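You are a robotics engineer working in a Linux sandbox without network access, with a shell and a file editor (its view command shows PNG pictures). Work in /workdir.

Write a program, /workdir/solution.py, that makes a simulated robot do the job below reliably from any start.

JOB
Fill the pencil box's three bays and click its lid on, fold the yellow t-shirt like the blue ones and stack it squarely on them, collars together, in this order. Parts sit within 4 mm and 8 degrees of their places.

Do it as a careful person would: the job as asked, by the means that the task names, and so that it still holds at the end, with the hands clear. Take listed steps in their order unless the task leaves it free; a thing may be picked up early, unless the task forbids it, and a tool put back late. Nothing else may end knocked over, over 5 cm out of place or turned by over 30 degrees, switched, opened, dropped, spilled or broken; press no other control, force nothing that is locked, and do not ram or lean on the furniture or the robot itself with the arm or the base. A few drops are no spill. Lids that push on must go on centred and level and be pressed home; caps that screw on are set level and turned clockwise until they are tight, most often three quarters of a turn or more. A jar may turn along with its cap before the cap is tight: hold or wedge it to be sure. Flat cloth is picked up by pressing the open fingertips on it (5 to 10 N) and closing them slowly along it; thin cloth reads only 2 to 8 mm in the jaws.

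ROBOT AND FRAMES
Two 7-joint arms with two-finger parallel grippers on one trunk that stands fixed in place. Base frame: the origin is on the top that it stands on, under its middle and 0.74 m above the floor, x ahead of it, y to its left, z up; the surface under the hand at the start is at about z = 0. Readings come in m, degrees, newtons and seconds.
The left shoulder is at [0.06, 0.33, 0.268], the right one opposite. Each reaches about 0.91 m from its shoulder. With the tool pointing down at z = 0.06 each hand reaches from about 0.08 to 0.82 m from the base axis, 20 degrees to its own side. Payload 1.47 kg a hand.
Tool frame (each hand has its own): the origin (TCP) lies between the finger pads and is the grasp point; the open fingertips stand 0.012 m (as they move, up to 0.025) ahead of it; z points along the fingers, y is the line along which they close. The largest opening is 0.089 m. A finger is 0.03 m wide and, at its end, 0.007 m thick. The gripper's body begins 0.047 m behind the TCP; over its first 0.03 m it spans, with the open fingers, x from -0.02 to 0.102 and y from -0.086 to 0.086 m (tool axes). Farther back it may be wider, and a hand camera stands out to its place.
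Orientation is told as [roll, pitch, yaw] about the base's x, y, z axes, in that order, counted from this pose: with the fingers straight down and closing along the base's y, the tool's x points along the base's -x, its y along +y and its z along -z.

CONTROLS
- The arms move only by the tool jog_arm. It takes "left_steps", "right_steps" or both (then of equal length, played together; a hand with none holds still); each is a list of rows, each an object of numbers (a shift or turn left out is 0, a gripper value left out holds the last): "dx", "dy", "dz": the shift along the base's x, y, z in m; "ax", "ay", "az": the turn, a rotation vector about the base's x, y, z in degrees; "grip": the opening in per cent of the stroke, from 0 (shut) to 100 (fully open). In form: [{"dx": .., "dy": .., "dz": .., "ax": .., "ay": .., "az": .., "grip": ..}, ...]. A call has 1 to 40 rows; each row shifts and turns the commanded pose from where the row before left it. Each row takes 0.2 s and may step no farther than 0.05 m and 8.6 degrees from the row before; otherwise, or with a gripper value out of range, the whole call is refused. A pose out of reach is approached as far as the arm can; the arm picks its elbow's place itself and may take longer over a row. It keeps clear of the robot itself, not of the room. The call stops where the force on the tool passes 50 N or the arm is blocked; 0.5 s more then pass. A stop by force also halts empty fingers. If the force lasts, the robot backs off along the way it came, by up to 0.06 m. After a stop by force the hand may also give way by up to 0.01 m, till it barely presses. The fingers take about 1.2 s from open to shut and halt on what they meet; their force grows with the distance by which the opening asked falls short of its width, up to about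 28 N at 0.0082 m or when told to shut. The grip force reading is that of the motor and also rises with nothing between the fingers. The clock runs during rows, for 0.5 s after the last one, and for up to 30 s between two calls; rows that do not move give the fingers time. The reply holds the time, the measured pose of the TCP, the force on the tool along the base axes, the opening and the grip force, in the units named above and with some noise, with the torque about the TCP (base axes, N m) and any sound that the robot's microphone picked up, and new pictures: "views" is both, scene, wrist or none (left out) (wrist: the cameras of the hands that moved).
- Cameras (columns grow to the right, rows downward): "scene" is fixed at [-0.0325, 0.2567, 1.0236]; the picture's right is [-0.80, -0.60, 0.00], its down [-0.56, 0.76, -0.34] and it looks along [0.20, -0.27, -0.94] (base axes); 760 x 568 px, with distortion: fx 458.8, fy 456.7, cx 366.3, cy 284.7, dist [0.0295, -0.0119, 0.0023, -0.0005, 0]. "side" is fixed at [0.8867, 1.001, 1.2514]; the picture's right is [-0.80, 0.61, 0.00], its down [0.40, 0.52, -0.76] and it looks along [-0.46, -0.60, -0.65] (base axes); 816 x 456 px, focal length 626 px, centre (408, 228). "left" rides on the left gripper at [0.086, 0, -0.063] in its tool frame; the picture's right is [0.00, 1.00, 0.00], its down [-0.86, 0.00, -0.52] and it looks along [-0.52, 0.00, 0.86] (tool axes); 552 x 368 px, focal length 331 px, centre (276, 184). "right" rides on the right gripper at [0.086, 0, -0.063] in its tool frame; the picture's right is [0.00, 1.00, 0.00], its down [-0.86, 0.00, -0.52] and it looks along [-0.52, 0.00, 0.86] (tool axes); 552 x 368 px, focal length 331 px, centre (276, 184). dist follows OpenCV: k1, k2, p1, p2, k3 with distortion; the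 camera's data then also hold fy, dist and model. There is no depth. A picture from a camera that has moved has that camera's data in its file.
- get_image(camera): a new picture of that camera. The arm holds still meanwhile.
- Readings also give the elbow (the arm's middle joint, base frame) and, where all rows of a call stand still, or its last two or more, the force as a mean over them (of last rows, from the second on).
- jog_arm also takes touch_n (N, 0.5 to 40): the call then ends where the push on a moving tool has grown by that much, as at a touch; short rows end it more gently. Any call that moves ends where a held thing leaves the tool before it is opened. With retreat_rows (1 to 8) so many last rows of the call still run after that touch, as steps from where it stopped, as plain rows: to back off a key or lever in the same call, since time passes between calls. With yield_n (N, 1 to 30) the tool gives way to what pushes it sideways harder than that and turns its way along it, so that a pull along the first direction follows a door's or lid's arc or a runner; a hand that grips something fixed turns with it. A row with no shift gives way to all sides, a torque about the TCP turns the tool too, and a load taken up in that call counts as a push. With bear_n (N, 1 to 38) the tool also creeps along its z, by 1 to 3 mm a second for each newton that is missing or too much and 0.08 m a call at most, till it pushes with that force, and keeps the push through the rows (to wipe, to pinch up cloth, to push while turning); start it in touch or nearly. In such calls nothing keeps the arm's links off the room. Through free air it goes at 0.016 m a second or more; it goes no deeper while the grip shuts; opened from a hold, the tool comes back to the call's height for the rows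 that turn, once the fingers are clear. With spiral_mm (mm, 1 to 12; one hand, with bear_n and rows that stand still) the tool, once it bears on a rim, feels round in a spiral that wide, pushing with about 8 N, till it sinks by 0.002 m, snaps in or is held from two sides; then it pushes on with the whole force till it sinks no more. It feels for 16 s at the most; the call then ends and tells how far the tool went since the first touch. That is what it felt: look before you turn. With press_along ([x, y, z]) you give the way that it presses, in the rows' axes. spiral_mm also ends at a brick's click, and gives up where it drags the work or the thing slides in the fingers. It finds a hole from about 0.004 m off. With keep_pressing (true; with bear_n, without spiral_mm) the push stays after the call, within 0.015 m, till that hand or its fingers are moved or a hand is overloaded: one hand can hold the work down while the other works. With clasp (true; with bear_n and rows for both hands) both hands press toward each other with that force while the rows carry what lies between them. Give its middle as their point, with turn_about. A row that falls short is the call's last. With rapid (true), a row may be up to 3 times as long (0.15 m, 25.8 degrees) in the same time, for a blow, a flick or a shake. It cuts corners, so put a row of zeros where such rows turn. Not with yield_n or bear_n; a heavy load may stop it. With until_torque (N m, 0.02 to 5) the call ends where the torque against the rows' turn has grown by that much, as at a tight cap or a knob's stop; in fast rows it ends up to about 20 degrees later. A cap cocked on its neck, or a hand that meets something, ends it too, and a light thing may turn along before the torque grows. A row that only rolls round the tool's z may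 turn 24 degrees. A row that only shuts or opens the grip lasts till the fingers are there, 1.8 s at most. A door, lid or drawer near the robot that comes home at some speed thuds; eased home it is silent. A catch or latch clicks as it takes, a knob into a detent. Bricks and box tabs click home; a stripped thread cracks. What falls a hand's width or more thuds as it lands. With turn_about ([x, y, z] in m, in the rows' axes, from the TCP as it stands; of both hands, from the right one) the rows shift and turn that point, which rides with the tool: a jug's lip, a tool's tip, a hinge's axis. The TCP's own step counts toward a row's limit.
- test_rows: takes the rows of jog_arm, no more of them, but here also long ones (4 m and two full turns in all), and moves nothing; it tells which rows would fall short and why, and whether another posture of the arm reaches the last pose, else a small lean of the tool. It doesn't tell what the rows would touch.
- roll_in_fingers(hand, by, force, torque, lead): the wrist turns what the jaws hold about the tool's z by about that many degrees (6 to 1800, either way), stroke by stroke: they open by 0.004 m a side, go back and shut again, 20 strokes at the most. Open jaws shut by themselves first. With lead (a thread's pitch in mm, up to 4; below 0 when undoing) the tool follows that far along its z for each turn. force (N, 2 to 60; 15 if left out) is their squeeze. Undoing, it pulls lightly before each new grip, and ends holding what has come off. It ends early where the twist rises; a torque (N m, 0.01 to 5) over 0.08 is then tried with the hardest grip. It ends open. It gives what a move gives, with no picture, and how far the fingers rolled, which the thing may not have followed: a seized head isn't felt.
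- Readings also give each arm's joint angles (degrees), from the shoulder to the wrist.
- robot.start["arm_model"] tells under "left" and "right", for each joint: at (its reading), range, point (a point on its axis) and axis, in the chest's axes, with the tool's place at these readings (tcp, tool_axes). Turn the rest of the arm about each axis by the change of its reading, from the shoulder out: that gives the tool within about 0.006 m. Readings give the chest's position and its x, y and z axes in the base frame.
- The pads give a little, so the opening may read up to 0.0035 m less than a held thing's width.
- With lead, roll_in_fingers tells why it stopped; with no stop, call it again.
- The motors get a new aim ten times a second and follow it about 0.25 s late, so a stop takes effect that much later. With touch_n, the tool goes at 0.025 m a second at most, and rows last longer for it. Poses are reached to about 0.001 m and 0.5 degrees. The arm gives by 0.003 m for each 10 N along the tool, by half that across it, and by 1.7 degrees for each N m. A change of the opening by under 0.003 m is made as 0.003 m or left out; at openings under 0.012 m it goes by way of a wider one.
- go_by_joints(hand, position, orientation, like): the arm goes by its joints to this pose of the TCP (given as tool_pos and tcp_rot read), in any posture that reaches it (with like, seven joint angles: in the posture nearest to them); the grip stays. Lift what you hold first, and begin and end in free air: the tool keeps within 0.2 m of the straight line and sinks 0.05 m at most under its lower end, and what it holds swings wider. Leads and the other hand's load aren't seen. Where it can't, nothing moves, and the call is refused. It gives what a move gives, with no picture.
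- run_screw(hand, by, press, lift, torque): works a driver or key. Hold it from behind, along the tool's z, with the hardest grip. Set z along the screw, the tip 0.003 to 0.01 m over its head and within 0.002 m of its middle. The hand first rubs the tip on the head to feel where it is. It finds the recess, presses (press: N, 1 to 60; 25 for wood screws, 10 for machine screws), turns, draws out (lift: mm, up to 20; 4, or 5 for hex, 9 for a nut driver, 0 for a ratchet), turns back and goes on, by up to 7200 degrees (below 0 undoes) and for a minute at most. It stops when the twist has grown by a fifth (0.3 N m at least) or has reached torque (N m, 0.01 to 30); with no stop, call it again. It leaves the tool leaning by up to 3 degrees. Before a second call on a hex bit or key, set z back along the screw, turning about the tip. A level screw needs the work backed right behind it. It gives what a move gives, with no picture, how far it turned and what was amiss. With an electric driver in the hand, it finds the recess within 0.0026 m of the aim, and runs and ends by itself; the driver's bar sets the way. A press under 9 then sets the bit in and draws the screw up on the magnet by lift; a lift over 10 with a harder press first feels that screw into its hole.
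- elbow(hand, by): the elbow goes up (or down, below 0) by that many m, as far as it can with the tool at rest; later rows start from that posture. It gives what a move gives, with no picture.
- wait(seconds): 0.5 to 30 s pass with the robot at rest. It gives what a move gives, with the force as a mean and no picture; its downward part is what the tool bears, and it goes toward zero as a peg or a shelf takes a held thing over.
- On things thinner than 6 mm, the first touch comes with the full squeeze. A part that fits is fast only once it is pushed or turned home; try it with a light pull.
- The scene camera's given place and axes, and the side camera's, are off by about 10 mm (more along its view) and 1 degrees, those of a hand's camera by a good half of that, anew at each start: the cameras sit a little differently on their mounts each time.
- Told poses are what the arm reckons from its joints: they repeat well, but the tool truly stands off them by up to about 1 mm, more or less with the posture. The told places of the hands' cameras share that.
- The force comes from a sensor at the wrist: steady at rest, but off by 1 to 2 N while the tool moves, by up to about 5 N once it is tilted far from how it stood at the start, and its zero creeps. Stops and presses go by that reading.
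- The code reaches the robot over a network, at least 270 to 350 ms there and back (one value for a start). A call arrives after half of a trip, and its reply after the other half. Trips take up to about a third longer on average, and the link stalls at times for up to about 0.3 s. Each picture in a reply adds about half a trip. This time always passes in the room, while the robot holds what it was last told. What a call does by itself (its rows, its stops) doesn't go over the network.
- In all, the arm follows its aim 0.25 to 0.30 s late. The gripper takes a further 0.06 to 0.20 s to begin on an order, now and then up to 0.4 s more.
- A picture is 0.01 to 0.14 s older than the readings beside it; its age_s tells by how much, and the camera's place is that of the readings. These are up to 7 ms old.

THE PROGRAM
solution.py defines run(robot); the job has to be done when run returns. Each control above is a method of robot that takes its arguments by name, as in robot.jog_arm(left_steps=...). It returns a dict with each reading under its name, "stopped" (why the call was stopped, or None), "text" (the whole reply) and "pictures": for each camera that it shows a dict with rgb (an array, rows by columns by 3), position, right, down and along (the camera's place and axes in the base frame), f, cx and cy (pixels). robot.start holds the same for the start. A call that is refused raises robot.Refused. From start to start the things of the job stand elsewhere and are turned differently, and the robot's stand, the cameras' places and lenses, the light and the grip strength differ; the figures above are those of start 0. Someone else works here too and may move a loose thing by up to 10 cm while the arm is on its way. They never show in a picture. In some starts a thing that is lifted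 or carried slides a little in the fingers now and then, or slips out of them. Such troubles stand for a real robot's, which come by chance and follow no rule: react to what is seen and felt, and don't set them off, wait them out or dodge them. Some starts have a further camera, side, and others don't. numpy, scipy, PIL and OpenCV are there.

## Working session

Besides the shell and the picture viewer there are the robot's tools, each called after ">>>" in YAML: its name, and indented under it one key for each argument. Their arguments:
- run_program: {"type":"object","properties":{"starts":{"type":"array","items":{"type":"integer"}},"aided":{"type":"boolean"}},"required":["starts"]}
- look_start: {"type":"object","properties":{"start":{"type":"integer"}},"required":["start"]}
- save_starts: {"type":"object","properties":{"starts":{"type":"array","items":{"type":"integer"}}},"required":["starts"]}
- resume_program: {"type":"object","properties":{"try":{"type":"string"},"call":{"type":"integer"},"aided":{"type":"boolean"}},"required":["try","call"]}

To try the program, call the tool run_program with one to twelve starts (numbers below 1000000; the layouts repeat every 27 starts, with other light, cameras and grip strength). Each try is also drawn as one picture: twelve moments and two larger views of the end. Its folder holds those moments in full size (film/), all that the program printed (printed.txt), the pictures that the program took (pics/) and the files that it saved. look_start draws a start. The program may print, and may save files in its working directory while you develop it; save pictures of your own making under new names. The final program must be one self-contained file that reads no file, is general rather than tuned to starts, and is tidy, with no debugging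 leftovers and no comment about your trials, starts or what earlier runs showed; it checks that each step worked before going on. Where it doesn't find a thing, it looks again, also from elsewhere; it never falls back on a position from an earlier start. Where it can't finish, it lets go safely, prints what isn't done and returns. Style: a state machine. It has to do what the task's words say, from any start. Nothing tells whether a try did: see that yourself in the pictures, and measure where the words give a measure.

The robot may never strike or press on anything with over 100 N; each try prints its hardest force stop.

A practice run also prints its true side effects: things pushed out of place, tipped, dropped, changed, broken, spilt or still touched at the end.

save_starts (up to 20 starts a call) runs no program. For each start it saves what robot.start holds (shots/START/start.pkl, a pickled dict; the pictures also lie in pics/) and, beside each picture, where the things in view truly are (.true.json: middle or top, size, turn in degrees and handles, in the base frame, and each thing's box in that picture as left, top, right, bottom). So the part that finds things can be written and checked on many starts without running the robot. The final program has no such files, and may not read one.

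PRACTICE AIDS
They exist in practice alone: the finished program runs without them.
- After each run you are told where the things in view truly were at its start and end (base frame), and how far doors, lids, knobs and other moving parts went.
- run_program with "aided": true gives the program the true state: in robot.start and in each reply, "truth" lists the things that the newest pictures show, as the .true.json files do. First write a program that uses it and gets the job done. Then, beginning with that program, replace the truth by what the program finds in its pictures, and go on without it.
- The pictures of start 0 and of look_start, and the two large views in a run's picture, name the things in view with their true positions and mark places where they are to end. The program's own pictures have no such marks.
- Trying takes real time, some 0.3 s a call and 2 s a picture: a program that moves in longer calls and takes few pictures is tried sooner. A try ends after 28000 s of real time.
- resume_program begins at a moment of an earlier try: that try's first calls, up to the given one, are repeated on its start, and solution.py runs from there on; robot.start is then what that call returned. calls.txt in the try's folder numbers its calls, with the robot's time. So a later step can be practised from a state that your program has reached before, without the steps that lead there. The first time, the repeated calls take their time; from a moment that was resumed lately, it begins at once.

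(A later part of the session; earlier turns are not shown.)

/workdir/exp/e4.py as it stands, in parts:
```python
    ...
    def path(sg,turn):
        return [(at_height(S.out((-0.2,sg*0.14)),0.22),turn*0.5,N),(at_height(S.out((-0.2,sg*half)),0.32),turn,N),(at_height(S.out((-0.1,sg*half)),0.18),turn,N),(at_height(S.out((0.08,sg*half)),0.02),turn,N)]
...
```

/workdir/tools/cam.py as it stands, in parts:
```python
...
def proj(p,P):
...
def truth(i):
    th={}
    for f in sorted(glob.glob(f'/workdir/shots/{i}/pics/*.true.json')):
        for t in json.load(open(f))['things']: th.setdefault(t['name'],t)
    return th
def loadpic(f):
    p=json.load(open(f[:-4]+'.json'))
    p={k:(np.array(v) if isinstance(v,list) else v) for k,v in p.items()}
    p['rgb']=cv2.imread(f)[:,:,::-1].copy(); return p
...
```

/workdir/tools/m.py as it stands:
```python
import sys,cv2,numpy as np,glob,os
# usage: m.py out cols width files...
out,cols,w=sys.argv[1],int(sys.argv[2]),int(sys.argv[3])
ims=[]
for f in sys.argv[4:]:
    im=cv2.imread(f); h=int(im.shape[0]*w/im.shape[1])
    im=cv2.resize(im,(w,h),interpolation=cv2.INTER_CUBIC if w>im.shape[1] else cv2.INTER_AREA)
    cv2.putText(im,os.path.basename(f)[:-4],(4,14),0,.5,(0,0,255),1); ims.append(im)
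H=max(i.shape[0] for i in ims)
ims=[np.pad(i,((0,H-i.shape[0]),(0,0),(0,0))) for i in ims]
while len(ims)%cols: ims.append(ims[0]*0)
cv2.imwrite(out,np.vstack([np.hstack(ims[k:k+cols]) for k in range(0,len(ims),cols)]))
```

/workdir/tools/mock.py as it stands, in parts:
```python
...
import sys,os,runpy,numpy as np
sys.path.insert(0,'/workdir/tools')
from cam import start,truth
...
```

>>> run_program:
  starts: [26,53,80,107,134,161,188,215,242,269,296,323]
  aided: true

```text
start 26: the program ran to its end; ended at 144 s after 44 calls; force stops 0; side effects: none; picture: runs/008_start26/film.png
truly, at the start (base frame, m): pencil box middle [0.293, 0.501, 0.007], turned -150.0 degrees; flat highlighter middle [0.204, 0.523, 0.008], turned 40.0 degrees; small glue stick middle [0.438, 0.446, 0.016], turned -135.0 degrees; school eraser middle [0.6, 0.401, 0.008], turned 77.0 degrees; pencil box lid middle [0.456, 0.378, 0.019], turned -135.0 degrees; yellow t-shirt middle [0.208, 0.117, 0.032], its own corners (two of the hem, then the upper outer ends) [[0.156, 0.177, 0.001], [0.207, 0.125, 0.001], [0.159, 0.018, 0.001], [0.236, 0.207, 0.001]], the middle of its top edge [0.24, 0.036, 0.005], 20% lying open
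truly, at the end (base frame, m): pencil box middle [0.293, 0.501, 0.007], turned -150.0 degrees; flat highlighter middle [0.204, 0.523, 0.008], turned 40.0 degrees; small glue stick middle [0.438, 0.446, 0.016], turned -135.0 degrees; school eraser middle [0.6, 0.401, 0.008], turned 77.0 degrees; pencil box lid middle [0.456, 0.378, 0.019], turned -135.0 degrees; yellow t-shirt middle [0.422, 0.007, 0.008], its own corners (two of the hem, then the upper outer ends) [[0.285, 0.181, 0.011], [0.243, 0.144, 0.018], [0.533, -0.017, 0.021], [0.488, -0.063, 0.01]], the middle of its top edge [0.542, -0.141, 0.002], 48% lying open; folded t-shirt middle [-0.188, -0.07, 0.037], turned -134.0 degrees; folded t-shirt middle [-0.178, -0.074, 0.016], turned -136.0 degrees; shirt board middle [-0.181, -0.07, 0.003], turned -135.0 degrees

start 53: the program crashed; ended at 32 s after 10 calls; force stops 0; side effects: none; picture: runs/008_start53/film.png
truly, at the start (base frame, m): pencil box middle [0.293, 0.501, 0.007], turned -150.0 degrees; flat highlighter middle [0.204, 0.523, 0.008], turned 40.0 degrees; small glue stick middle [0.438, 0.446, 0.016], turned -135.0 degrees; school eraser middle [0.6, 0.401, 0.008], turned 77.0 degrees; pencil box lid middle [0.456, 0.378, 0.019], turned -135.0 degrees; yellow t-shirt middle [0.208, 0.117, 0.032], its own corners (two of the hem, then the upper outer ends) [[0.156, 0.177, 0.001], [0.207, 0.125, 0.001], [0.159, 0.018, 0.001], [0.236, 0.207, 0.001]], the middle of its top edge [0.24, 0.036, 0.005], 20% lying open; school things board middle [0.421, 0.414, 0.006], turned -135.0 degrees
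truly, at the end (base frame, m): pencil box middle [0.293, 0.501, 0.007], turned -150.0 degrees; flat highlighter middle [0.204, 0.523, 0.008], turned 40.0 degrees; small glue stick middle [0.438, 0.446, 0.016], turned -135.0 degrees; school eraser middle [0.6, 0.401, 0.008], turned 77.0 degrees; pencil box lid middle [0.456, 0.378, 0.019], turned -135.0 degrees; yellow t-shirt middle [0.436, -0.016, 0.007], its own corners (two of the hem, then the upper outer ends) [[0.437, 0.218, 0.002], [0.202, 0.007, 0.003], [0.296, -0.214, 0.003], [0.625, 0.059, 0.001]], the middle of its top edge [0.405, 0.011, 0.002], 66% lying open
solution.py:611: RuntimeWarning: invalid value encountered in arccos
  log('plans',[(p.hand,round(p.cost,2),[int(np.degrees(np.arccos(-a[2,2]))) for _,a in p.poses]) for p in plans])
Traceback (most recent call last):
  File "solution.py", line 704, in run
    perform(rig,plan_pair(rig,strokes),opening,'plain',2,depth=0.002,pics=(1,))
    ~~~~~~~^^^^^^^^^^^^^^^^^^^^^^^^^^^^^^^^^^^^^^^^^^^^^^^^^^^^^^^^^^^^^^^^^^^^
  File "solution.py", line 611, in perform
    log('plans',[(p.hand,round(p.cost,2),[int(np.degrees(np.arccos(-a[2,2]))) for _,a in p.poses]) for p in plans])
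                                          ~~~^^^^^^^^^^^^^^^^^^^^^^^^^^^^^^^^
ValueError: cannot convert float NaN to integer

start 80: the program crashed; ended at 26 s after 5 calls; force stops 0; side effects: school tee is still touched; picture: runs/008_start80/film.png
truly, at the start (base frame, m): pencil box middle [0.293, 0.501, 0.007], turned -150.0 degrees; flat highlighter middle [0.204, 0.523, 0.008], turned 40.0 degrees; small glue stick middle [0.438, 0.446, 0.016], turned -135.0 degrees; school eraser middle [0.6, 0.401, 0.008], turned 77.0 degrees; pencil box lid middle [0.456, 0.378, 0.019], turned -135.0 degrees; yellow t-shirt middle [0.208, 0.117, 0.032], its own corners (two of the hem, then the upper outer ends) [[0.156, 0.177, 0.001], [0.207, 0.125, 0.001], [0.159, 0.018, 0.001], [0.236, 0.207, 0.001]], the middle of its top edge [0.24, 0.036, 0.005], 20% lying open; school things board middle [0.421, 0.414, 0.006], turned -135.0 degrees
truly, at the end (base frame, m): pencil box middle [0.293, 0.501, 0.007], turned -150.0 degrees; flat highlighter middle [0.204, 0.523, 0.008], turned 40.0 degrees; small glue stick middle [0.438, 0.446, 0.016], turned -135.0 degrees; school eraser middle [0.6, 0.401, 0.008], turned 77.0 degrees; pencil box lid middle [0.456, 0.378, 0.019], turned -135.0 degrees; yellow t-shirt middle [0.429, -0.028, 0.007], its own corners (two of the hem, then the upper outer ends) [[0.438, 0.21, 0.002], [0.208, 0.011, 0.002], [0.303, -0.221, 0.011], [0.633, 0.013, 0.001]], the middle of its top edge [0.405, 0.002, 0.002], 64% lying open; school things board middle [0.421, 0.414, 0.006], turned -135.0 degrees
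Traceback (most recent call last):
  File "solution.py", line 693, in run
    stage1(rig,T,th,S)
    ~~~~~~^^^^^^^^^^^^
  File "solution.py", line 687, in stage1
    perform(rig,plan_pair(rig,[Stroke(P2,H.angle+0.3+np.pi/2,path(-1,turn-0.3)),Stroke(P3,H.angle+0.8+np.pi/2,path(1,turn-0.8))],0.13),0.04,'plain',2,depth=0.002)
    ~~~~~~~^^^^^^^^^^^^^^^^^^^^^^^^^^^^^^^^^^^^^^^^^^^^^^^^^^^^^^^^^^^^^^^^^^^^^^^^^^^^^^^^^^^^^^^^^^^^^^^^^^^^^^^^^^^^^^^^^^^^^^^^^^^^^^^^^^^^^^^^^^^^^^^^^^^^^^^
  File "solution.py", line 632, in perform
    rig.jog(join(head,rig.rows({p.hand:p.poses[first:-1] for p in plans},step,starts),both([{},grip_row(opening)]),
    ~~~~~~~^^^^^^^^^^^^^^^^^^^^^^^^^^^^^^^^^^^^^^^^^^^^^^^^^^^^^^^^^^^^^^^^^^^^^^^^^^^^^^^^^^^^^^^^^^^^^^^^^^^^^^^^
  File "solution.py", line 432, in jog
    reply = self.call("jog_arm", **{h + "_steps": r[first:first + 40] for h, r in rows.items()}, **options)
  File "solution.py", line 560, in _logged
    try: r=_call(self,control,**a)
           ~~~~~^^^^^^^^^^^^^^^^^^
  File "solution.py", line 226, in call
    raise Refusal("%s was refused: %s" % (control, refusal)) from None
<run_path>.Refusal: jog_arm was refused: the controller broke the call off; the robot may have moved

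start 107: the program ran to its end; ended at 127 s after 42 calls; force stops 0; side effects: none; picture: runs/008_start107/film.png
truly, at the start (base frame, m): pencil box middle [0.293, 0.501, 0.007], turned -150.0 degrees; flat highlighter middle [0.204, 0.523, 0.008], turned 40.0 degrees; small glue stick middle [0.438, 0.446, 0.016], turned -135.0 degrees; school eraser middle [0.6, 0.401, 0.008], turned 77.0 degrees; pencil box lid middle [0.456, 0.378, 0.019], turned -135.0 degrees; yellow t-shirt middle [0.208, 0.117, 0.032], its own corners (two of the hem, then the upper outer ends) [[0.156, 0.177, 0.001], [0.207, 0.125, 0.001], [0.159, 0.018, 0.001], [0.236, 0.207, 0.001]], the middle of its top edge [0.24, 0.036, 0.005], 20% lying open
truly, at the end (base frame, m): pencil box middle [0.293, 0.501, 0.007], turned -150.0 degrees; flat highlighter middle [0.204, 0.523, 0.008], turned 40.0 degrees; small glue stick middle [0.438, 0.446, 0.016], turned -135.0 degrees; school eraser middle [0.6, 0.401, 0.008], turned 77.0 degrees; pencil box lid middle [0.456, 0.378, 0.019], turned -135.0 degrees; yellow t-shirt middle [0.413, 0.013, 0.008], its own corners (two of the hem, then the upper outer ends) [[0.644, -0.034, 0.019], [0.521, -0.147, 0.007], [0.408, 0.128, 0.015], [0.327, 0.095, 0.019]], the middle of its top edge [0.238, 0.122, 0.002], 56% lying open

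start 134: the program crashed; ended at 79 s after 22 calls; force stops 0; side effects: none; picture: runs/008_start134/film.png
truly, at the start (base frame, m): pencil box middle [0.293, 0.501, 0.007], turned -150.0 degrees; flat highlighter middle [0.204, 0.523, 0.008], turned 40.0 degrees; small glue stick middle [0.438, 0.446, 0.016], turned -135.0 degrees; school eraser middle [0.6, 0.401, 0.008], turned 77.0 degrees; pencil box lid middle [0.456, 0.378, 0.019], turned -135.0 degrees; yellow t-shirt middle [0.208, 0.117, 0.032], its own corners (two of the hem, then the upper outer ends) [[0.156, 0.177, 0.001], [0.207, 0.125, 0.001], [0.159, 0.018, 0.001], [0.236, 0.207, 0.001]], the middle of its top edge [0.24, 0.036, 0.005], 20% lying open
truly, at the end (base frame, m): pencil box middle [0.293, 0.501, 0.007], turned -150.0 degrees; flat highlighter middle [0.204, 0.523, 0.008], turned 40.0 degrees; small glue stick middle [0.438, 0.446, 0.016], turned -135.0 degrees; school eraser middle [0.6, 0.401, 0.008], turned 77.0 degrees; pencil box lid middle [0.456, 0.378, 0.019], turned -135.0 degrees; yellow t-shirt middle [0.344, -0.126, 0.018], its own corners (two of the hem, then the upper outer ends) [[0.308, -0.2, 0.011], [0.155, 0.049, 0.009], [0.408, -0.177, 0.042], [0.331, -0.112, 0.001]], the middle of its top edge [0.418, -0.209, 0.002], 36% lying open; folded t-shirt middle [-0.188, -0.07, 0.037], turned -134.0 degrees; folded t-shirt middle [-0.178, -0.074, 0.016], turned -136.0 degrees; shirt board middle [-0.181, -0.07, 0.003], turned -135.0 degrees
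Traceback (most recent call last):
  File "solution.py", line 711, in run
    perform(rig,plan_pair(rig,[Stroke(F.out(p),r,arc(F,p,1,sg*0.09,0.7,short=0.01),0.9) for p in (hem,sl)]),0.03,'plain',2,depth=0.002)
    ~~~~~~~^^^^^^^^^^^^^^^^^^^^^^^^^^^^^^^^^^^^^^^^^^^^^^^^^^^^^^^^^^^^^^^^^^^^^^^^^^^^^^^^^^^^^^^^^^^^^^^^^^^^^^^^^^^^^^^^^^^^^^^^^^^^
  File "solution.py", line 610, in perform
    if not plans or not all(plans): raise Setback('no plan')
                                    ^^^^^^^^^^^^^^^^^^^^^^^^
<run_path>.Setback: no plan

start 161: the program ran to its end; ended at 143 s after 40 calls; force stops 0; side effects: none; picture: runs/008_start161/film.png
truly, at the start (base frame, m): pencil box middle [0.293, 0.501, 0.007], turned -150.0 degrees; flat highlighter middle [0.204, 0.523, 0.008], turned 40.0 degrees; small glue stick middle [0.438, 0.446, 0.016], turned -135.0 degrees; school eraser middle [0.6, 0.401, 0.008], turned 77.0 degrees; pencil box lid middle [0.456, 0.378, 0.019], turned -135.0 degrees; yellow t-shirt middle [0.208, 0.117, 0.032], its own corners (two of the hem, then the upper outer ends) [[0.156, 0.177, 0.001], [0.207, 0.125, 0.001], [0.159, 0.018, 0.001], [0.236, 0.207, 0.001]], the middle of its top edge [0.24, 0.036, 0.005], 20% lying open; school things board middle [0.421, 0.414, 0.006], turned -135.0 degrees
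truly, at the end (base frame, m): pencil box middle [0.293, 0.501, 0.007], turned -150.0 degrees; flat highlighter middle [0.204, 0.523, 0.008], turned 40.0 degrees; small glue stick middle [0.438, 0.446, 0.016], turned -135.0 degrees; school eraser middle [0.6, 0.401, 0.008], turned 77.0 degrees; pencil box lid middle [0.456, 0.378, 0.019], turned -135.0 degrees; yellow t-shirt middle [0.438, -0.017, 0.012], its own corners (two of the hem, then the upper outer ends) [[0.405, 0.187, 0.012], [0.246, 0.052, 0.005], [0.498, -0.039, 0.029], [0.443, -0.06, 0.019]], the middle of its top edge [0.402, 0.004, 0.002], 39% lying open

start 188: the program crashed; ended at 151 s after 43 calls; force stops 0; side effects: door leaf is still touched; picture: runs/008_start188/film.png
truly, at the start (base frame, m): pencil box middle [0.293, 0.501, 0.007], turned -150.0 degrees; flat highlighter middle [0.204, 0.523, 0.008], turned 40.0 degrees; small glue stick middle [0.438, 0.446, 0.016], turned -135.0 degrees; school eraser middle [0.6, 0.401, 0.008], turned 77.0 degrees; pencil box lid middle [0.456, 0.378, 0.019], turned -135.0 degrees; yellow t-shirt middle [0.208, 0.117, 0.032], its own corners (two of the hem, then the upper outer ends) [[0.156, 0.177, 0.001], [0.207, 0.125, 0.001], [0.159, 0.018, 0.001], [0.236, 0.207, 0.001]], the middle of its top edge [0.24, 0.036, 0.005], 20% lying open
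truly, at the end (base frame, m): pencil box middle [0.293, 0.501, 0.007], turned -150.0 degrees; flat highlighter middle [0.204, 0.523, 0.008], turned 40.0 degrees; small glue stick middle [0.438, 0.446, 0.016], turned -135.0 degrees; school eraser middle [0.6, 0.401, 0.008], turned 77.0 degrees; pencil box lid middle [0.456, 0.378, 0.019], turned -135.0 degrees; yellow t-shirt middle [0.379, -0.031, 0.006], its own corners (two of the hem, then the upper outer ends) [[0.293, 0.19, 0.025], [0.145, 0.047, 0.002], [0.42, -0.18, 0.01], [0.466, -0.093, 0.023]], the middle of its top edge [0.528, -0.155, 0.002], 68% lying open; door middle [-0.268, -1.076, 0.259], turned to -0.0 degrees (shut 0.0, open 100.0)
truly, parts that move: door turns from 0 (shut) to 100 (open) degrees: -0 at the start, -0 to -0 on the way, -0 at the end
Traceback (most recent call last):
  File "solution.py", line 711, in run
    perform(rig,plan_pair(rig,[Stroke(F.out(p),r,arc(F,p,1,sg*0.09,0.7,short=0.01),0.9) for p in (hem,sl)]),0.03,'plain',2,depth=0.002)
    ~~~~~~~^^^^^^^^^^^^^^^^^^^^^^^^^^^^^^^^^^^^^^^^^^^^^^^^^^^^^^^^^^^^^^^^^^^^^^^^^^^^^^^^^^^^^^^^^^^^^^^^^^^^^^^^^^^^^^^^^^^^^^^^^^^^
  File "solution.py", line 614, in perform
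    rig.grip(p.hand,opening); rig.travel(p)
                              ~~~~~~~~~~^^^
  File "solution.py", line 389, in travel
    self.swing(plan.hand, posture)
    ~~~~~~~~~~^^^^^^^^^^^^^^^^^^^^
  File "solution.py", line 383, in swing
    self.swing(hand, (start + goal) / 2)
    ~~~~~~~~~~^^^^^^^^^^^^^^^^^^^^^^^^^^
  File "solution.py", line 384, in swing
    return self.swing(hand, goal)
           ~~~~~~~~~~^^^^^^^^^^^^
  File "solution.py", line 378, in swing
    return unhindered(self.call("go_by_joints", hand=hand, position=track[-1].tolist(),
  File "solution.py", line 458, in unhindered
    raise Setback(reply["stopped"])
<run_path>.Setback: stopped (right hand): the arm was blocked; the commanded pose is now the measured one

start 215: the program crashed; ended at 72 s after 19 calls; force stops 0; side effects: none; picture: runs/008_start215/film.png
truly, at the start (base frame, m): pencil box middle [0.293, 0.501, 0.007], turned -150.0 degrees; flat highlighter middle [0.204, 0.523, 0.008], turned 40.0 degrees; small glue stick middle [0.438, 0.446, 0.016], turned -135.0 degrees; school eraser middle [0.6, 0.401, 0.008], turned 77.0 degrees; pencil box lid middle [0.456, 0.378, 0.019], turned -135.0 degrees; yellow t-shirt middle [0.208, 0.117, 0.032], its own corners (two of the hem, then the upper outer ends) [[0.156, 0.177, 0.001], [0.207, 0.125, 0.001], [0.159, 0.018, 0.001], [0.236, 0.207, 0.001]], the middle of its top edge [0.24, 0.036, 0.005], 20% lying open; school things board middle [0.421, 0.414, 0.006], turned -135.0 degrees
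truly, at the end (base frame, m): pencil box middle [0.293, 0.501, 0.007], turned -150.0 degrees; flat highlighter middle [0.204, 0.523, 0.008], turned 40.0 degrees; small glue stick middle [0.438, 0.446, 0.016], turned -135.0 degrees; school eraser middle [0.6, 0.401, 0.008], turned 77.0 degrees; pencil box lid middle [0.456, 0.378, 0.019], turned -135.0 degrees; yellow t-shirt middle [0.495, 0.116, 0.019], its own corners (two of the hem, then the upper outer ends) [[0.651, -0.06, 0.009], [0.432, 0.119, 0.026], [0.453, 0.006, 0.011], [0.402, 0.101, 0.001]], the middle of its top edge [0.47, 0.244, 0.003], 29% lying open
Traceback (most recent call last):
  File "solution.py", line 711, in run
    perform(rig,plan_pair(rig,[Stroke(F.out(p),r,arc(F,p,1,sg*0.09,0.7,short=0.01),0.9) for p in (hem,sl)]),0.03,'plain',2,depth=0.002)
    ~~~~~~~^^^^^^^^^^^^^^^^^^^^^^^^^^^^^^^^^^^^^^^^^^^^^^^^^^^^^^^^^^^^^^^^^^^^^^^^^^^^^^^^^^^^^^^^^^^^^^^^^^^^^^^^^^^^^^^^^^^^^^^^^^^^
  File "solution.py", line 610, in perform
    if not plans or not all(plans): raise Setback('no plan')
                                    ^^^^^^^^^^^^^^^^^^^^^^^^
<run_path>.Setback: no plan

start 242: the program ran to its end; ended at 167 s after 53 calls; force stops 0; side effects: none; picture: runs/008_start242/film.png
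truly, at the start (base frame, m): pencil box middle [0.293, 0.501, 0.007], turned -150.0 degrees; flat highlighter middle [0.204, 0.523, 0.008], turned 40.0 degrees; small glue stick middle [0.438, 0.446, 0.016], turned -135.0 degrees; school eraser middle [0.6, 0.401, 0.008], turned 77.0 degrees; pencil box lid middle [0.456, 0.378, 0.019], turned -135.0 degrees; yellow t-shirt middle [0.208, 0.117, 0.032], its own corners (two of the hem, then the upper outer ends) [[0.156, 0.177, 0.001], [0.207, 0.125, 0.001], [0.159, 0.018, 0.001], [0.236, 0.207, 0.001]], the middle of its top edge [0.24, 0.036, 0.005], 20% lying open
truly, at the end (base frame, m): pencil box middle [0.293, 0.501, 0.007], turned -150.0 degrees; flat highlighter middle [0.204, 0.523, 0.008], turned 40.0 degrees; small glue stick middle [0.438, 0.446, 0.016], turned -135.0 degrees; school eraser middle [0.6, 0.401, 0.008], turned 77.0 degrees; pencil box lid middle [0.456, 0.378, 0.019], turned -135.0 degrees; yellow t-shirt middle [0.386, -0.016, 0.01], its own corners (two of the hem, then the upper outer ends) [[0.244, 0.153, 0.023], [0.212, 0.122, 0.014], [0.436, -0.158, 0.024], [0.465, -0.038, 0.026]], the middle of its top edge [0.517, -0.141, 0.002], 45% lying open

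start 269: the program crashed; ended at 23 s after 6 calls; force stops 0; side effects: school tee is still touched; picture: runs/008_start269/film.png
truly, at the start (base frame, m): pencil box middle [0.293, 0.501, 0.007], turned -150.0 degrees; flat highlighter middle [0.204, 0.523, 0.008], turned 40.0 degrees; small glue stick middle [0.438, 0.446, 0.016], turned -135.0 degrees; school eraser middle [0.6, 0.401, 0.008], turned 77.0 degrees; pencil box lid middle [0.456, 0.378, 0.019], turned -135.0 degrees; yellow t-shirt middle [0.208, 0.117, 0.032], its own corners (two of the hem, then the upper outer ends) [[0.156, 0.177, 0.001], [0.207, 0.125, 0.001], [0.159, 0.018, 0.001], [0.236, 0.207, 0.001]], the middle of its top edge [0.24, 0.036, 0.005], 20% lying open
truly, at the end (base frame, m): pencil box middle [0.293, 0.501, 0.007], turned -150.0 degrees; flat highlighter middle [0.204, 0.523, 0.008], turned 40.0 degrees; small glue stick middle [0.438, 0.446, 0.016], turned -135.0 degrees; school eraser middle [0.6, 0.401, 0.008], turned 77.0 degrees; pencil box lid middle [0.456, 0.378, 0.019], turned -135.0 degrees; yellow t-shirt middle [0.423, 0.017, 0.03], its own corners (two of the hem, then the upper outer ends) [[0.422, 0.24, 0.002], [0.21, 0.024, 0.002], [0.278, -0.172, 0.055], [0.617, 0.119, 0.056]], the middle of its top edge [0.41, 0.028, 0.003], 55% lying open; school things board middle [0.421, 0.414, 0.006], turned -135.0 degrees
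Traceback (most recent call last):
  File "solution.py", line 693, in run
    stage1(rig,T,th,S)
    ~~~~~~^^^^^^^^^^^^
  File "solution.py", line 687, in stage1
    perform(rig,plan_pair(rig,[Stroke(P2,H.angle+0.3+np.pi/2,path(-1,turn-0.3)),Stroke(P3,H.angle+0.8+np.pi/2,path(1,turn-0.8))],0.13),0.04,'plain',2,depth=0.002)
    ~~~~~~~^^^^^^^^^^^^^^^^^^^^^^^^^^^^^^^^^^^^^^^^^^^^^^^^^^^^^^^^^^^^^^^^^^^^^^^^^^^^^^^^^^^^^^^^^^^^^^^^^^^^^^^^^^^^^^^^^^^^^^^^^^^^^^^^^^^^^^^^^^^^^^^^^^^^^^^
  File "solution.py", line 632, in perform
    rig.jog(join(head,rig.rows({p.hand:p.poses[first:-1] for p in plans},step,starts),both([{},grip_row(opening)]),
    ~~~~~~~^^^^^^^^^^^^^^^^^^^^^^^^^^^^^^^^^^^^^^^^^^^^^^^^^^^^^^^^^^^^^^^^^^^^^^^^^^^^^^^^^^^^^^^^^^^^^^^^^^^^^^^^
  File "solution.py", line 432, in jog
    reply = self.call("jog_arm", **{h + "_steps": r[first:first + 40] for h, r in rows.items()}, **options)
  File "solution.py", line 560, in _logged
    try: r=_call(self,control,**a)
           ~~~~~^^^^^^^^^^^^^^^^^^
  File "solution.py", line 226, in call
    raise Refusal("%s was refused: %s" % (control, refusal)) from None
<run_path>.Refusal: jog_arm was refused: the controller broke the call off; the robot may have moved

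start 296: the program crashed; ended at 82 s after 24 calls; force stops 0; side effects: none; picture: runs/008_start296/film.png
truly, at the start (base frame, m): pencil box middle [0.293, 0.501, 0.007], turned -150.0 degrees; flat highlighter middle [0.204, 0.523, 0.008], turned 40.0 degrees; small glue stick middle [0.438, 0.446, 0.016], turned -135.0 degrees; school eraser middle [0.6, 0.401, 0.008], turned 77.0 degrees; pencil box lid middle [0.456, 0.378, 0.019], turned -135.0 degrees; yellow t-shirt middle [0.208, 0.117, 0.032], its own corners (two of the hem, then the upper outer ends) [[0.156, 0.177, 0.001], [0.207, 0.125, 0.001], [0.159, 0.018, 0.001], [0.236, 0.207, 0.001]], the middle of its top edge [0.24, 0.036, 0.005], 20% lying open; school things board middle [0.421, 0.414, 0.006], turned -135.0 degrees
truly, at the end (base frame, m): pencil box middle [0.293, 0.501, 0.007], turned -150.0 degrees; flat highlighter middle [0.204, 0.523, 0.008], turned 40.0 degrees; small glue stick middle [0.438, 0.446, 0.016], turned -135.0 degrees; school eraser middle [0.6, 0.401, 0.008], turned 77.0 degrees; pencil box lid middle [0.456, 0.378, 0.019], turned -135.0 degrees; yellow t-shirt middle [0.354, -0.132, 0.014], its own corners (two of the hem, then the upper outer ends) [[0.326, -0.188, 0.002], [0.153, 0.047, 0.005], [0.356, -0.219, 0.029], [0.435, -0.129, 0.004]], the middle of its top edge [0.401, -0.246, 0.002], 42% lying open; folded t-shirt middle [-0.188, -0.07, 0.037], turned -134.0 degrees; folded t-shirt middle [-0.178, -0.074, 0.016], turned -136.0 degrees; shirt board middle [-0.181, -0.07, 0.003], turned -135.0 degrees
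Traceback (most recent call last):
  File "solution.py", line 711, in run
    perform(rig,plan_pair(rig,[Stroke(F.out(p),r,arc(F,p,1,sg*0.09,0.7,short=0.01),0.9) for p in (hem,sl)]),0.03,'plain',2,depth=0.002)
    ~~~~~~~^^^^^^^^^^^^^^^^^^^^^^^^^^^^^^^^^^^^^^^^^^^^^^^^^^^^^^^^^^^^^^^^^^^^^^^^^^^^^^^^^^^^^^^^^^^^^^^^^^^^^^^^^^^^^^^^^^^^^^^^^^^^
  File "solution.py", line 610, in perform
    if not plans or not all(plans): raise Setback('no plan')
                                    ^^^^^^^^^^^^^^^^^^^^^^^^
<run_path>.Setback: no plan

start 323: the program crashed; ended at 68 s after 20 calls; force stops 0; side effects: none; picture: runs/008_start323/film.png
truly, at the start (base frame, m): pencil box middle [0.293, 0.501, 0.007], turned -150.0 degrees; flat highlighter middle [0.204, 0.523, 0.008], turned 40.0 degrees; small glue stick middle [0.438, 0.446, 0.016], turned -135.0 degrees; school eraser middle [0.6, 0.401, 0.008], turned 77.0 degrees; pencil box lid middle [0.456, 0.378, 0.019], turned -135.0 degrees; yellow t-shirt middle [0.208, 0.117, 0.032], its own corners (two of the hem, then the upper outer ends) [[0.156, 0.177, 0.001], [0.207, 0.125, 0.001], [0.159, 0.018, 0.001], [0.236, 0.207, 0.001]], the middle of its top edge [0.24, 0.036, 0.005], 20% lying open
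truly, at the end (base frame, m): pencil box middle [0.293, 0.501, 0.007], turned -150.0 degrees; flat highlighter middle [0.204, 0.523, 0.008], turned 40.0 degrees; small glue stick middle [0.438, 0.446, 0.016], turned -135.0 degrees; school eraser middle [0.6, 0.401, 0.008], turned 77.0 degrees; pencil box lid middle [0.456, 0.378, 0.019], turned -135.0 degrees; yellow t-shirt middle [0.285, -0.091, 0.016], its own corners (two of the hem, then the upper outer ends) [[0.249, -0.043, 0.041], [0.461, -0.237, 0.013], [0.141, -0.154, 0.004], [0.361, 0.004, 0.01]], the middle of its top edge [0.171, -0.013, 0.005], 37% lying open
Traceback (most recent call last):
  File "solution.py", line 711, in run
    perform(rig,plan_pair(rig,[Stroke(F.out(p),r,arc(F,p,1,sg*0.09,0.7,short=0.01),0.9) for p in (hem,sl)]),0.03,'plain',2,depth=0.002)
    ~~~~~~~^^^^^^^^^^^^^^^^^^^^^^^^^^^^^^^^^^^^^^^^^^^^^^^^^^^^^^^^^^^^^^^^^^^^^^^^^^^^^^^^^^^^^^^^^^^^^^^^^^^^^^^^^^^^^^^^^^^^^^^^^^^^
  File "solution.py", line 610, in perform
    if not plans or not all(plans): raise Setback('no plan')
                                    ^^^^^^^^^^^^^^^^^^^^^^^^
<run_path>.Setback: no plan
```

```bash
cd /workdir; for s in 80 269; do d=runs/008_start$s; echo $(stat -c %w $d/log.txt | cut -c12-19) $(stat -c %y $d/log.txt | cut -c12-19); tail -3 $d/log.txt | cut -c1-200; done; for s in 26 107 134 161 188 215 242 296 323; do echo == $s; grep -E "jog_arm real [0-9]{3}|corners|stopped" runs/008_start$s/log.txt | cut -c1-260 | grep -v shirt; done; ls runs/008_start26/pics/*.png
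```

```text
00:32:07 00:40:41
  #3 jog_arm real 2.8 (15) t=9.6  ('l', [0.3438, 0.5343, 0.3719], [0.0, 0.2, 0.1], 0.0396)
  #4 go_by_joints real 2.7 (18) t=12.7  ('l', [0.2211, 0.2097, 0.157], [-0.1, 0.4, 0.2], 0.0396)
  #5 jog_arm was refused: the controller broke the call off; the robot may have moved
00:33:09 00:41:45
  #4 go_by_joints real 2.6 (17) t=11.6  ('l', [0.329, 0.4352, 0.294], [0.2, 0.5, 0.0], 0.0405)
  #5 go_by_joints real 2.8 (20) t=13.6  ('l', [0.2208, 0.2099, 0.1567], [0.2, 0.2, 0.2], 0.0405)
  #6 jog_arm was refused: the controller broke the call off; the robot may have moved
== 26
  #6 jog_arm real 462.1 (480) t=29.6  ('l', [0.6217, 0.0778, 0.1142], [0.1, 0.1, -0.4], 0.04) ('r', [0.332, -0.2129, 0.1142], [0.0, -0.3, 0.0], 0.04)
  #15 jog_arm real 191.6 (700) t=60.4  ('l', [0.6414, -0.0232, 0.4664], [0.6, 0.3, -0.1], 0.0019) ('r', [0.4288, -0.2342, 0.4663], [0.4, 0.3, 0.8], 0.0019)
corners [[-0.0, 0.152], [-0.0, -0.152], [0.323, -0.248], [0.319, 0.187]]
  #26 jog_arm real 166.0 (981) t=97.1  ('l', [0.279, 0.1738, 0.1027], [0.4, 1.2, 0.5], 0.0296) ('r', [0.4798, -0.0768, 0.1021], [-0.2, 0.4, 0.2], 0.0304)
== 107
  #6 jog_arm real 317.1 (335) t=24.1  ('l', [0.6228, 0.0778, 0.1148], [0.3, -0.1, 0.0], 0.0405) ('r', [0.3319, -0.2123, 0.1139], [0.0, 0.0, -0.2], 0.04)
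  #15 jog_arm real 170.2 (539) t=51.0  ('l', [0.3601, 0.2544, 0.464], [-0.3, -0.5, -0.8], 0.0021) ('r', [0.154, 0.0495, 0.4641], [0.3, 0.5, 0.0], 0.0032)
corners [[0.0, -0.144], [-0.0, 0.144], [0.291, 0.252], [0.309, -0.192]]
  #27 jog_arm real 174.8 (862) t=88.2  ('l', [0.3908, 0.1438, 0.1036], [0.0, 0.1, 0.3], 0.0299) ('r', [0.5021, -0.1537, 0.1086], [-0.8, 0.0, 0.3], 0.0299)
  #38 jog_arm real 176.7 (1069) t=119.8  ('l', [0.314, 0.0959, 0.1031], [-0.2, 0.0, -0.8], 0.0297) ('r', [0.5707, -0.0911, 0.1083], [-0.5, -0.1, 0.7], 0.0299)
== 134
  #5 jog_arm real 427.7 (447) t=27.0  ('l', [0.6221, 0.0778, 0.1151], [0.1, 0.3, 0.5], 0.0398) ('r', [0.332, -0.2126, 0.1143], [-0.1, 0.0, -0.1], 0.0406)
  #14 jog_arm real 215.1 (685) t=58.6  ('l', [0.6388, -0.0276, 0.4662], [0.1, 0.0, 0.1], 0.0) ('r', [0.4323, -0.2317, 0.4673], [0.3, 0.2, -0.5], 0.0023)
corners [[0.0, -0.146], [0.0, 0.146], [0.097, -0.179], [0.066, -0.083]]
== 161
  #6 jog_arm real 446.6 (467) t=30.0  ('l', [0.6219, 0.0776, 0.1131], [0.1, 0.0, -0.2], 0.04) ('r', [0.3325, -0.2122, 0.114], [-0.3, -0.1, -0.6], 0.04)
  #15 jog_arm real 128.7 (618) t=60.5  ('l', [0.3649, 0.2595, 0.464], [0.3, 0.1, -0.2], 0.0) ('r', [0.1499, 0.0443, 0.465], [0.3, -0.2, -0.2], 0.0)
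corners [[-0.0, 0.164], [0.0, -0.164], [0.242, -0.23], [0.211, 0.23]]
  #28 jog_arm real 248.7 (904) t=107.0  ('l', [0.3379, 0.1225, 0.1049], [0.2, 0.3, -0.1], 0.03) ('r', [0.4191, -0.0826, 0.105], [-0.4, -0.1, -0.4], 0.03)
  #36 jog_arm real 204.8 (1126) t=134.9  ('l', [0.3122, 0.103, 0.1023], [0.6, 0.3, 0.1], 0.03) ('r', [0.5176, -0.0437, 0.1025], [0.5, -0.3, -0.3], 0.03)
== 188
  #6 jog_arm real 472.4 (491) t=28.9  ('l', [0.6231, 0.0777, 0.1147], [0.0, 0.1, 0.1], 0.0405) ('r', [0.3323, -0.213, 0.1142], [0.3, 0.0, -0.1], 0.0395)
  #15 jog_arm real 195.4 (721) t=60.1  ('l', [0.638, -0.0281, 0.4666], [-0.7, -0.5, -0.1], 0.0021) ('r', [0.4327, -0.2317, 0.4666], [0.9, 1.0, -0.2], 0.004)
corners [[-0.0, 0.148], [0.0, -0.148], [0.357, -0.112], [0.329, 0.219]]
  #32 jog_arm real 162.9 (1021) t=116.0  ('l', [0.2781, 0.1751, 0.1086], [0.3, -0.1, 0.1], 0.0304) ('r', [0.4562, -0.1101, 0.1079], [0.3, 0.2, 0.2], 0.0304)
  #43 go_by_joints real 1.6 (1060) t=150.9 stopped (right hand): the arm was blocked; the commanded pose is now the measured one ('r', [-0.1391, -0.775, 0.3442], [0.3, -0.1, -0.1], 0.0304)
== 215
  #5 jog_arm real 463.1 (480) t=27.2  ('l', [0.6218, 0.0778, 0.1142], [0.2, 0.0, 0.2], 0.0395) ('r', [0.3322, -0.2126, 0.115], [0.1, -0.2, 0.1], 0.0399)
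  #14 jog_arm real 170.4 (676) t=57.9  ('l', [0.3648, 0.2593, 0.4644], [0.4, 0.2, -0.6], 0.0027) ('r', [0.1501, 0.0436, 0.4642], [-0.2, 0.0, 0.1], 0.0)
  #15 jog_arm real 103.6 (779) t=64.2  ('l', [0.6566, -0.0146, 0.1052], [1.8, 0.2, 0.7], 0.0296) ('r', [0.4374, -0.2403, 0.107], [0.1, 0.2, 0.1], 0.03)
corners [[0.0, -0.141], [-0.0, 0.141], [-0.074, 0.054], [-0.033, 0.153]]
== 242
  #6 jog_arm real 454.9 (474) t=27.9  ('l', [0.6226, 0.0778, 0.114], [-0.4, 0.0, -0.5], 0.0399) ('r', [0.3319, -0.2131, 0.1138], [-0.1, 0.2, -0.5], 0.0405)
  #15 jog_arm real 193.3 (690) t=55.6  ('l', [0.6375, -0.0113, 0.4614], [-0.1, -0.3, -0.6], 0.0024) ('r', [0.4258, -0.2247, 0.4587], [0.1, 0.0, -0.2], 0.0027)
corners [[0.0, 0.157], [-0.0, -0.157], [0.355, -0.127], [0.29, 0.18]]
  #31 jog_arm real 149.0 (973) t=108.6  ('l', [0.2652, 0.1718, 0.1091], [-0.3, -0.1, 0.2], 0.03) ('r', [0.4552, -0.0473, 0.1096], [0.0, 0.0, -0.2], 0.0303)
  #49 jog_arm real 173.0 (1191) t=159.8  ('l', [0.2171, 0.1311, 0.1087], [-0.1, -0.1, 0.1], 0.0303) ('r', [0.4513, -0.1435, 0.1101], [0.0, 0.5, -0.6], 0.0297)
== 296
  #6 jog_arm real 475.2 (494) t=28.3  ('l', [0.6223, 0.0777, 0.1148], [-0.1, 0.0, 0.0], 0.04) ('r', [0.3321, -0.2129, 0.1138], [-0.3, -0.1, -0.2], 0.0396)
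  #15 jog_arm real 189.4 (715) t=58.8  ('l', [0.6372, -0.0284, 0.4676], [0.0, 0.6, 0.3], 0.0) ('r', [0.4336, -0.2312, 0.4674], [0.1, 0.6, -0.7], 0.0024)
corners [[0.0, -0.146], [-0.0, 0.146], [0.006, -0.189], [0.123, -0.163]]
== 323
  #6 jog_arm real 334.2 (352) t=23.8  ('l', [0.6229, 0.0774, 0.114], [-0.1, -0.1, 0.1], 0.0404) ('r', [0.3314, -0.2131, 0.1137], [0.1, -0.5, -0.2], 0.04)
  #15 jog_arm real 198.6 (587) t=54.2  ('l', [0.3612, 0.2565, 0.4644], [0.7, -0.1, 0.1], 0.0008) ('r', [0.1538, 0.0481, 0.4646], [0.2, -0.5, -0.5], 0.0024)
  #16 jog_arm real 109.1 (696) t=60.3  ('l', [0.6529, -0.0177, 0.1056], [-0.1, 0.2, 0.6], 0.02) ('r', [0.441, -0.2366, 0.1077], [1.0, 0.4, -0.2], 0.0196)
corners [[-0.0, -0.144], [-0.0, 0.144], [0.155, -0.148], [-0.11, -0.093]]
runs/008_start26/pics/000_left.png
runs/008_start26/pics/000_right.png
runs/008_start26/pics/000_scene.png
runs/008_start26/pics/000_side.png
runs/008_start26/pics/014_left.png
runs/008_start26/pics/021_left.png
runs/008_start26/pics/021_right.png
runs/008_start26/pics/021_scene.png
runs/008_start26/pics/028_left.png
runs/008_start26/pics/043_left.png
runs/008_start26/pics/061_left.png
```

```bash
cd /workdir && cat > tools/looks.py <<'E'
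import sys,glob,os,cv2,numpy as np
sys.path.insert(0,'/workdir/tools')
from cam import *
# usage: looks.py out size half run starts... : orthophotos (table frame) of the single hand pictures, one row a start
out,size,half,run=sys.argv[1],int(sys.argv[2]),float(sys.argv[3]),sys.argv[4]
sel=eval(os.environ.get('SEL','slice(None)')); cols=int(os.environ.get('COLS',0))
rows=[]
for s in sys.argv[5:]:
    d=glob.glob(f'/workdir/runs/{run}_start{s}')[0]; ims=[]
    a=np.radians(truth(int(s)%27)['pencil box lid']['yaw'])
    for f in sorted(glob.glob(d+'/pics/*_left.png')+glob.glob(d+'/pics/*_right.png')):
        if os.path.exists(f.rsplit('_',1)[0]+'_scene.png'): continue
        p=loadpic(f); rgb=p['rgb'].astype(float)
        m=(rgb[...,2]<0.45*rgb[...,0])&(rgb[...,1]>0.68*rgb[...,0])&(rgb[...,0]>70)
        n,lab,st,cen=cv2.connectedComponentsWithStats(m.astype(np.uint8))
        if n<2 or st[1:,4].max()<1500: continue
        vv,uu=np.nonzero(lab==1+np.argmax(st[1:,4]))
        ray=p['along']+np.outer((uu-p['cx'])/p['f'],p['right'])+np.outer((vv-p['cy'])/p['f'],p['down'])
        P=(p['position']-ray*p['position'][2]/ray[:,2:])[:,:2]
        R=np.array([[np.cos(a),-np.sin(a)],[np.sin(a),np.cos(a)]]); Q=P@R; c=(Q.min(0)+Q.max(0))/2
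        X,Y=np.meshgrid(np.linspace(-half,half,size),np.linspace(half,-half,size))
        W=(np.stack([X,Y],-1)+c)@R.T
        uv=proj(p,np.dstack([W,0*X+0.005])).astype(np.float32)
        im=cv2.remap(p['rgb'],uv[...,0],uv[...,1],cv2.INTER_CUBIC)[:,:,::-1].copy()
        cv2.putText(im,s+':'+os.path.basename(f)[:5],(2,12),0,.45,(0,0,255),1); ims.append(im)
    rows.append(ims[sel])
if cols:
    al=sum(rows,[]); rows=[al[k:k+cols] for k in range(0,len(al),cols)]
n=max(map(len,rows)); z=np.zeros((size,size,3),np.uint8)
cv2.imwrite(out,np.vstack([np.hstack(r+[z]*(n-len(r))) for r in rows]))
E
python3 tools/looks.py view/a.png 380 0.32 008 26 107 188 242
```

```text
(no output)
```

View /workdir/view/a.png

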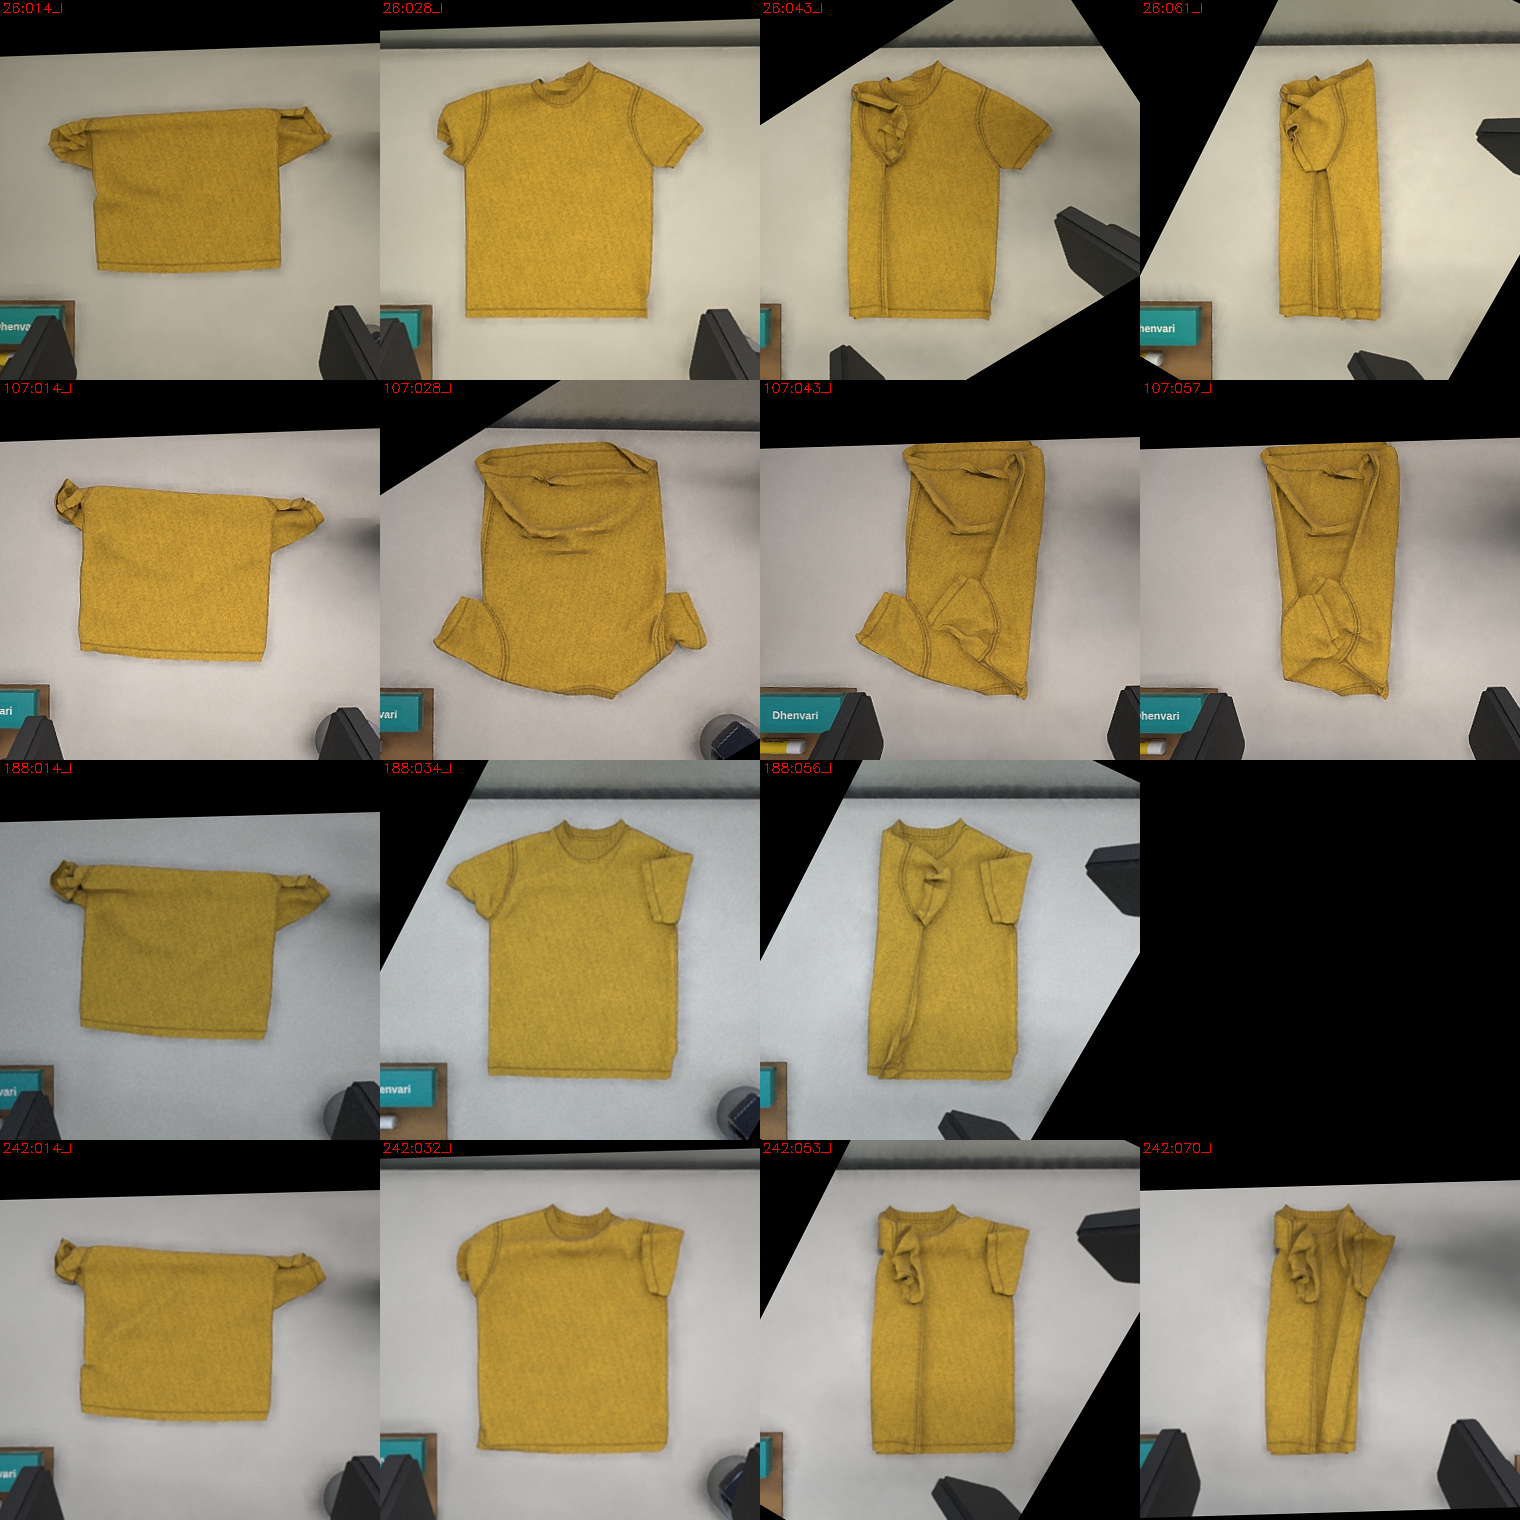

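```bash
cd /workdir && SEL='slice(1,2)' COLS=3 python3 tools/looks.py view/a.png 560 0.28 008 107 188 26 215 323 134; python3 tools/m.py view/b.png 3 552 runs/008_start107/pics/021_{left,right,scene}.png runs/008_start26/pics/021_{left,right,scene}.png
```

```text
[ WARN:0@0.010] global loadsave.cpp:275 findDecoder imread_('runs/008_start107/pics/021_left.png'): can't open/read file: check file path/integrity
Traceback (most recent call last):
  File "/workdir/tools/m.py", line 6, in <module>
    im=cv2.imread(f); h=int(im.shape[0]*w/im.shape[1])
                            ^^^^^^^^
AttributeError: 'NoneType' object has no attribute 'shape'
```

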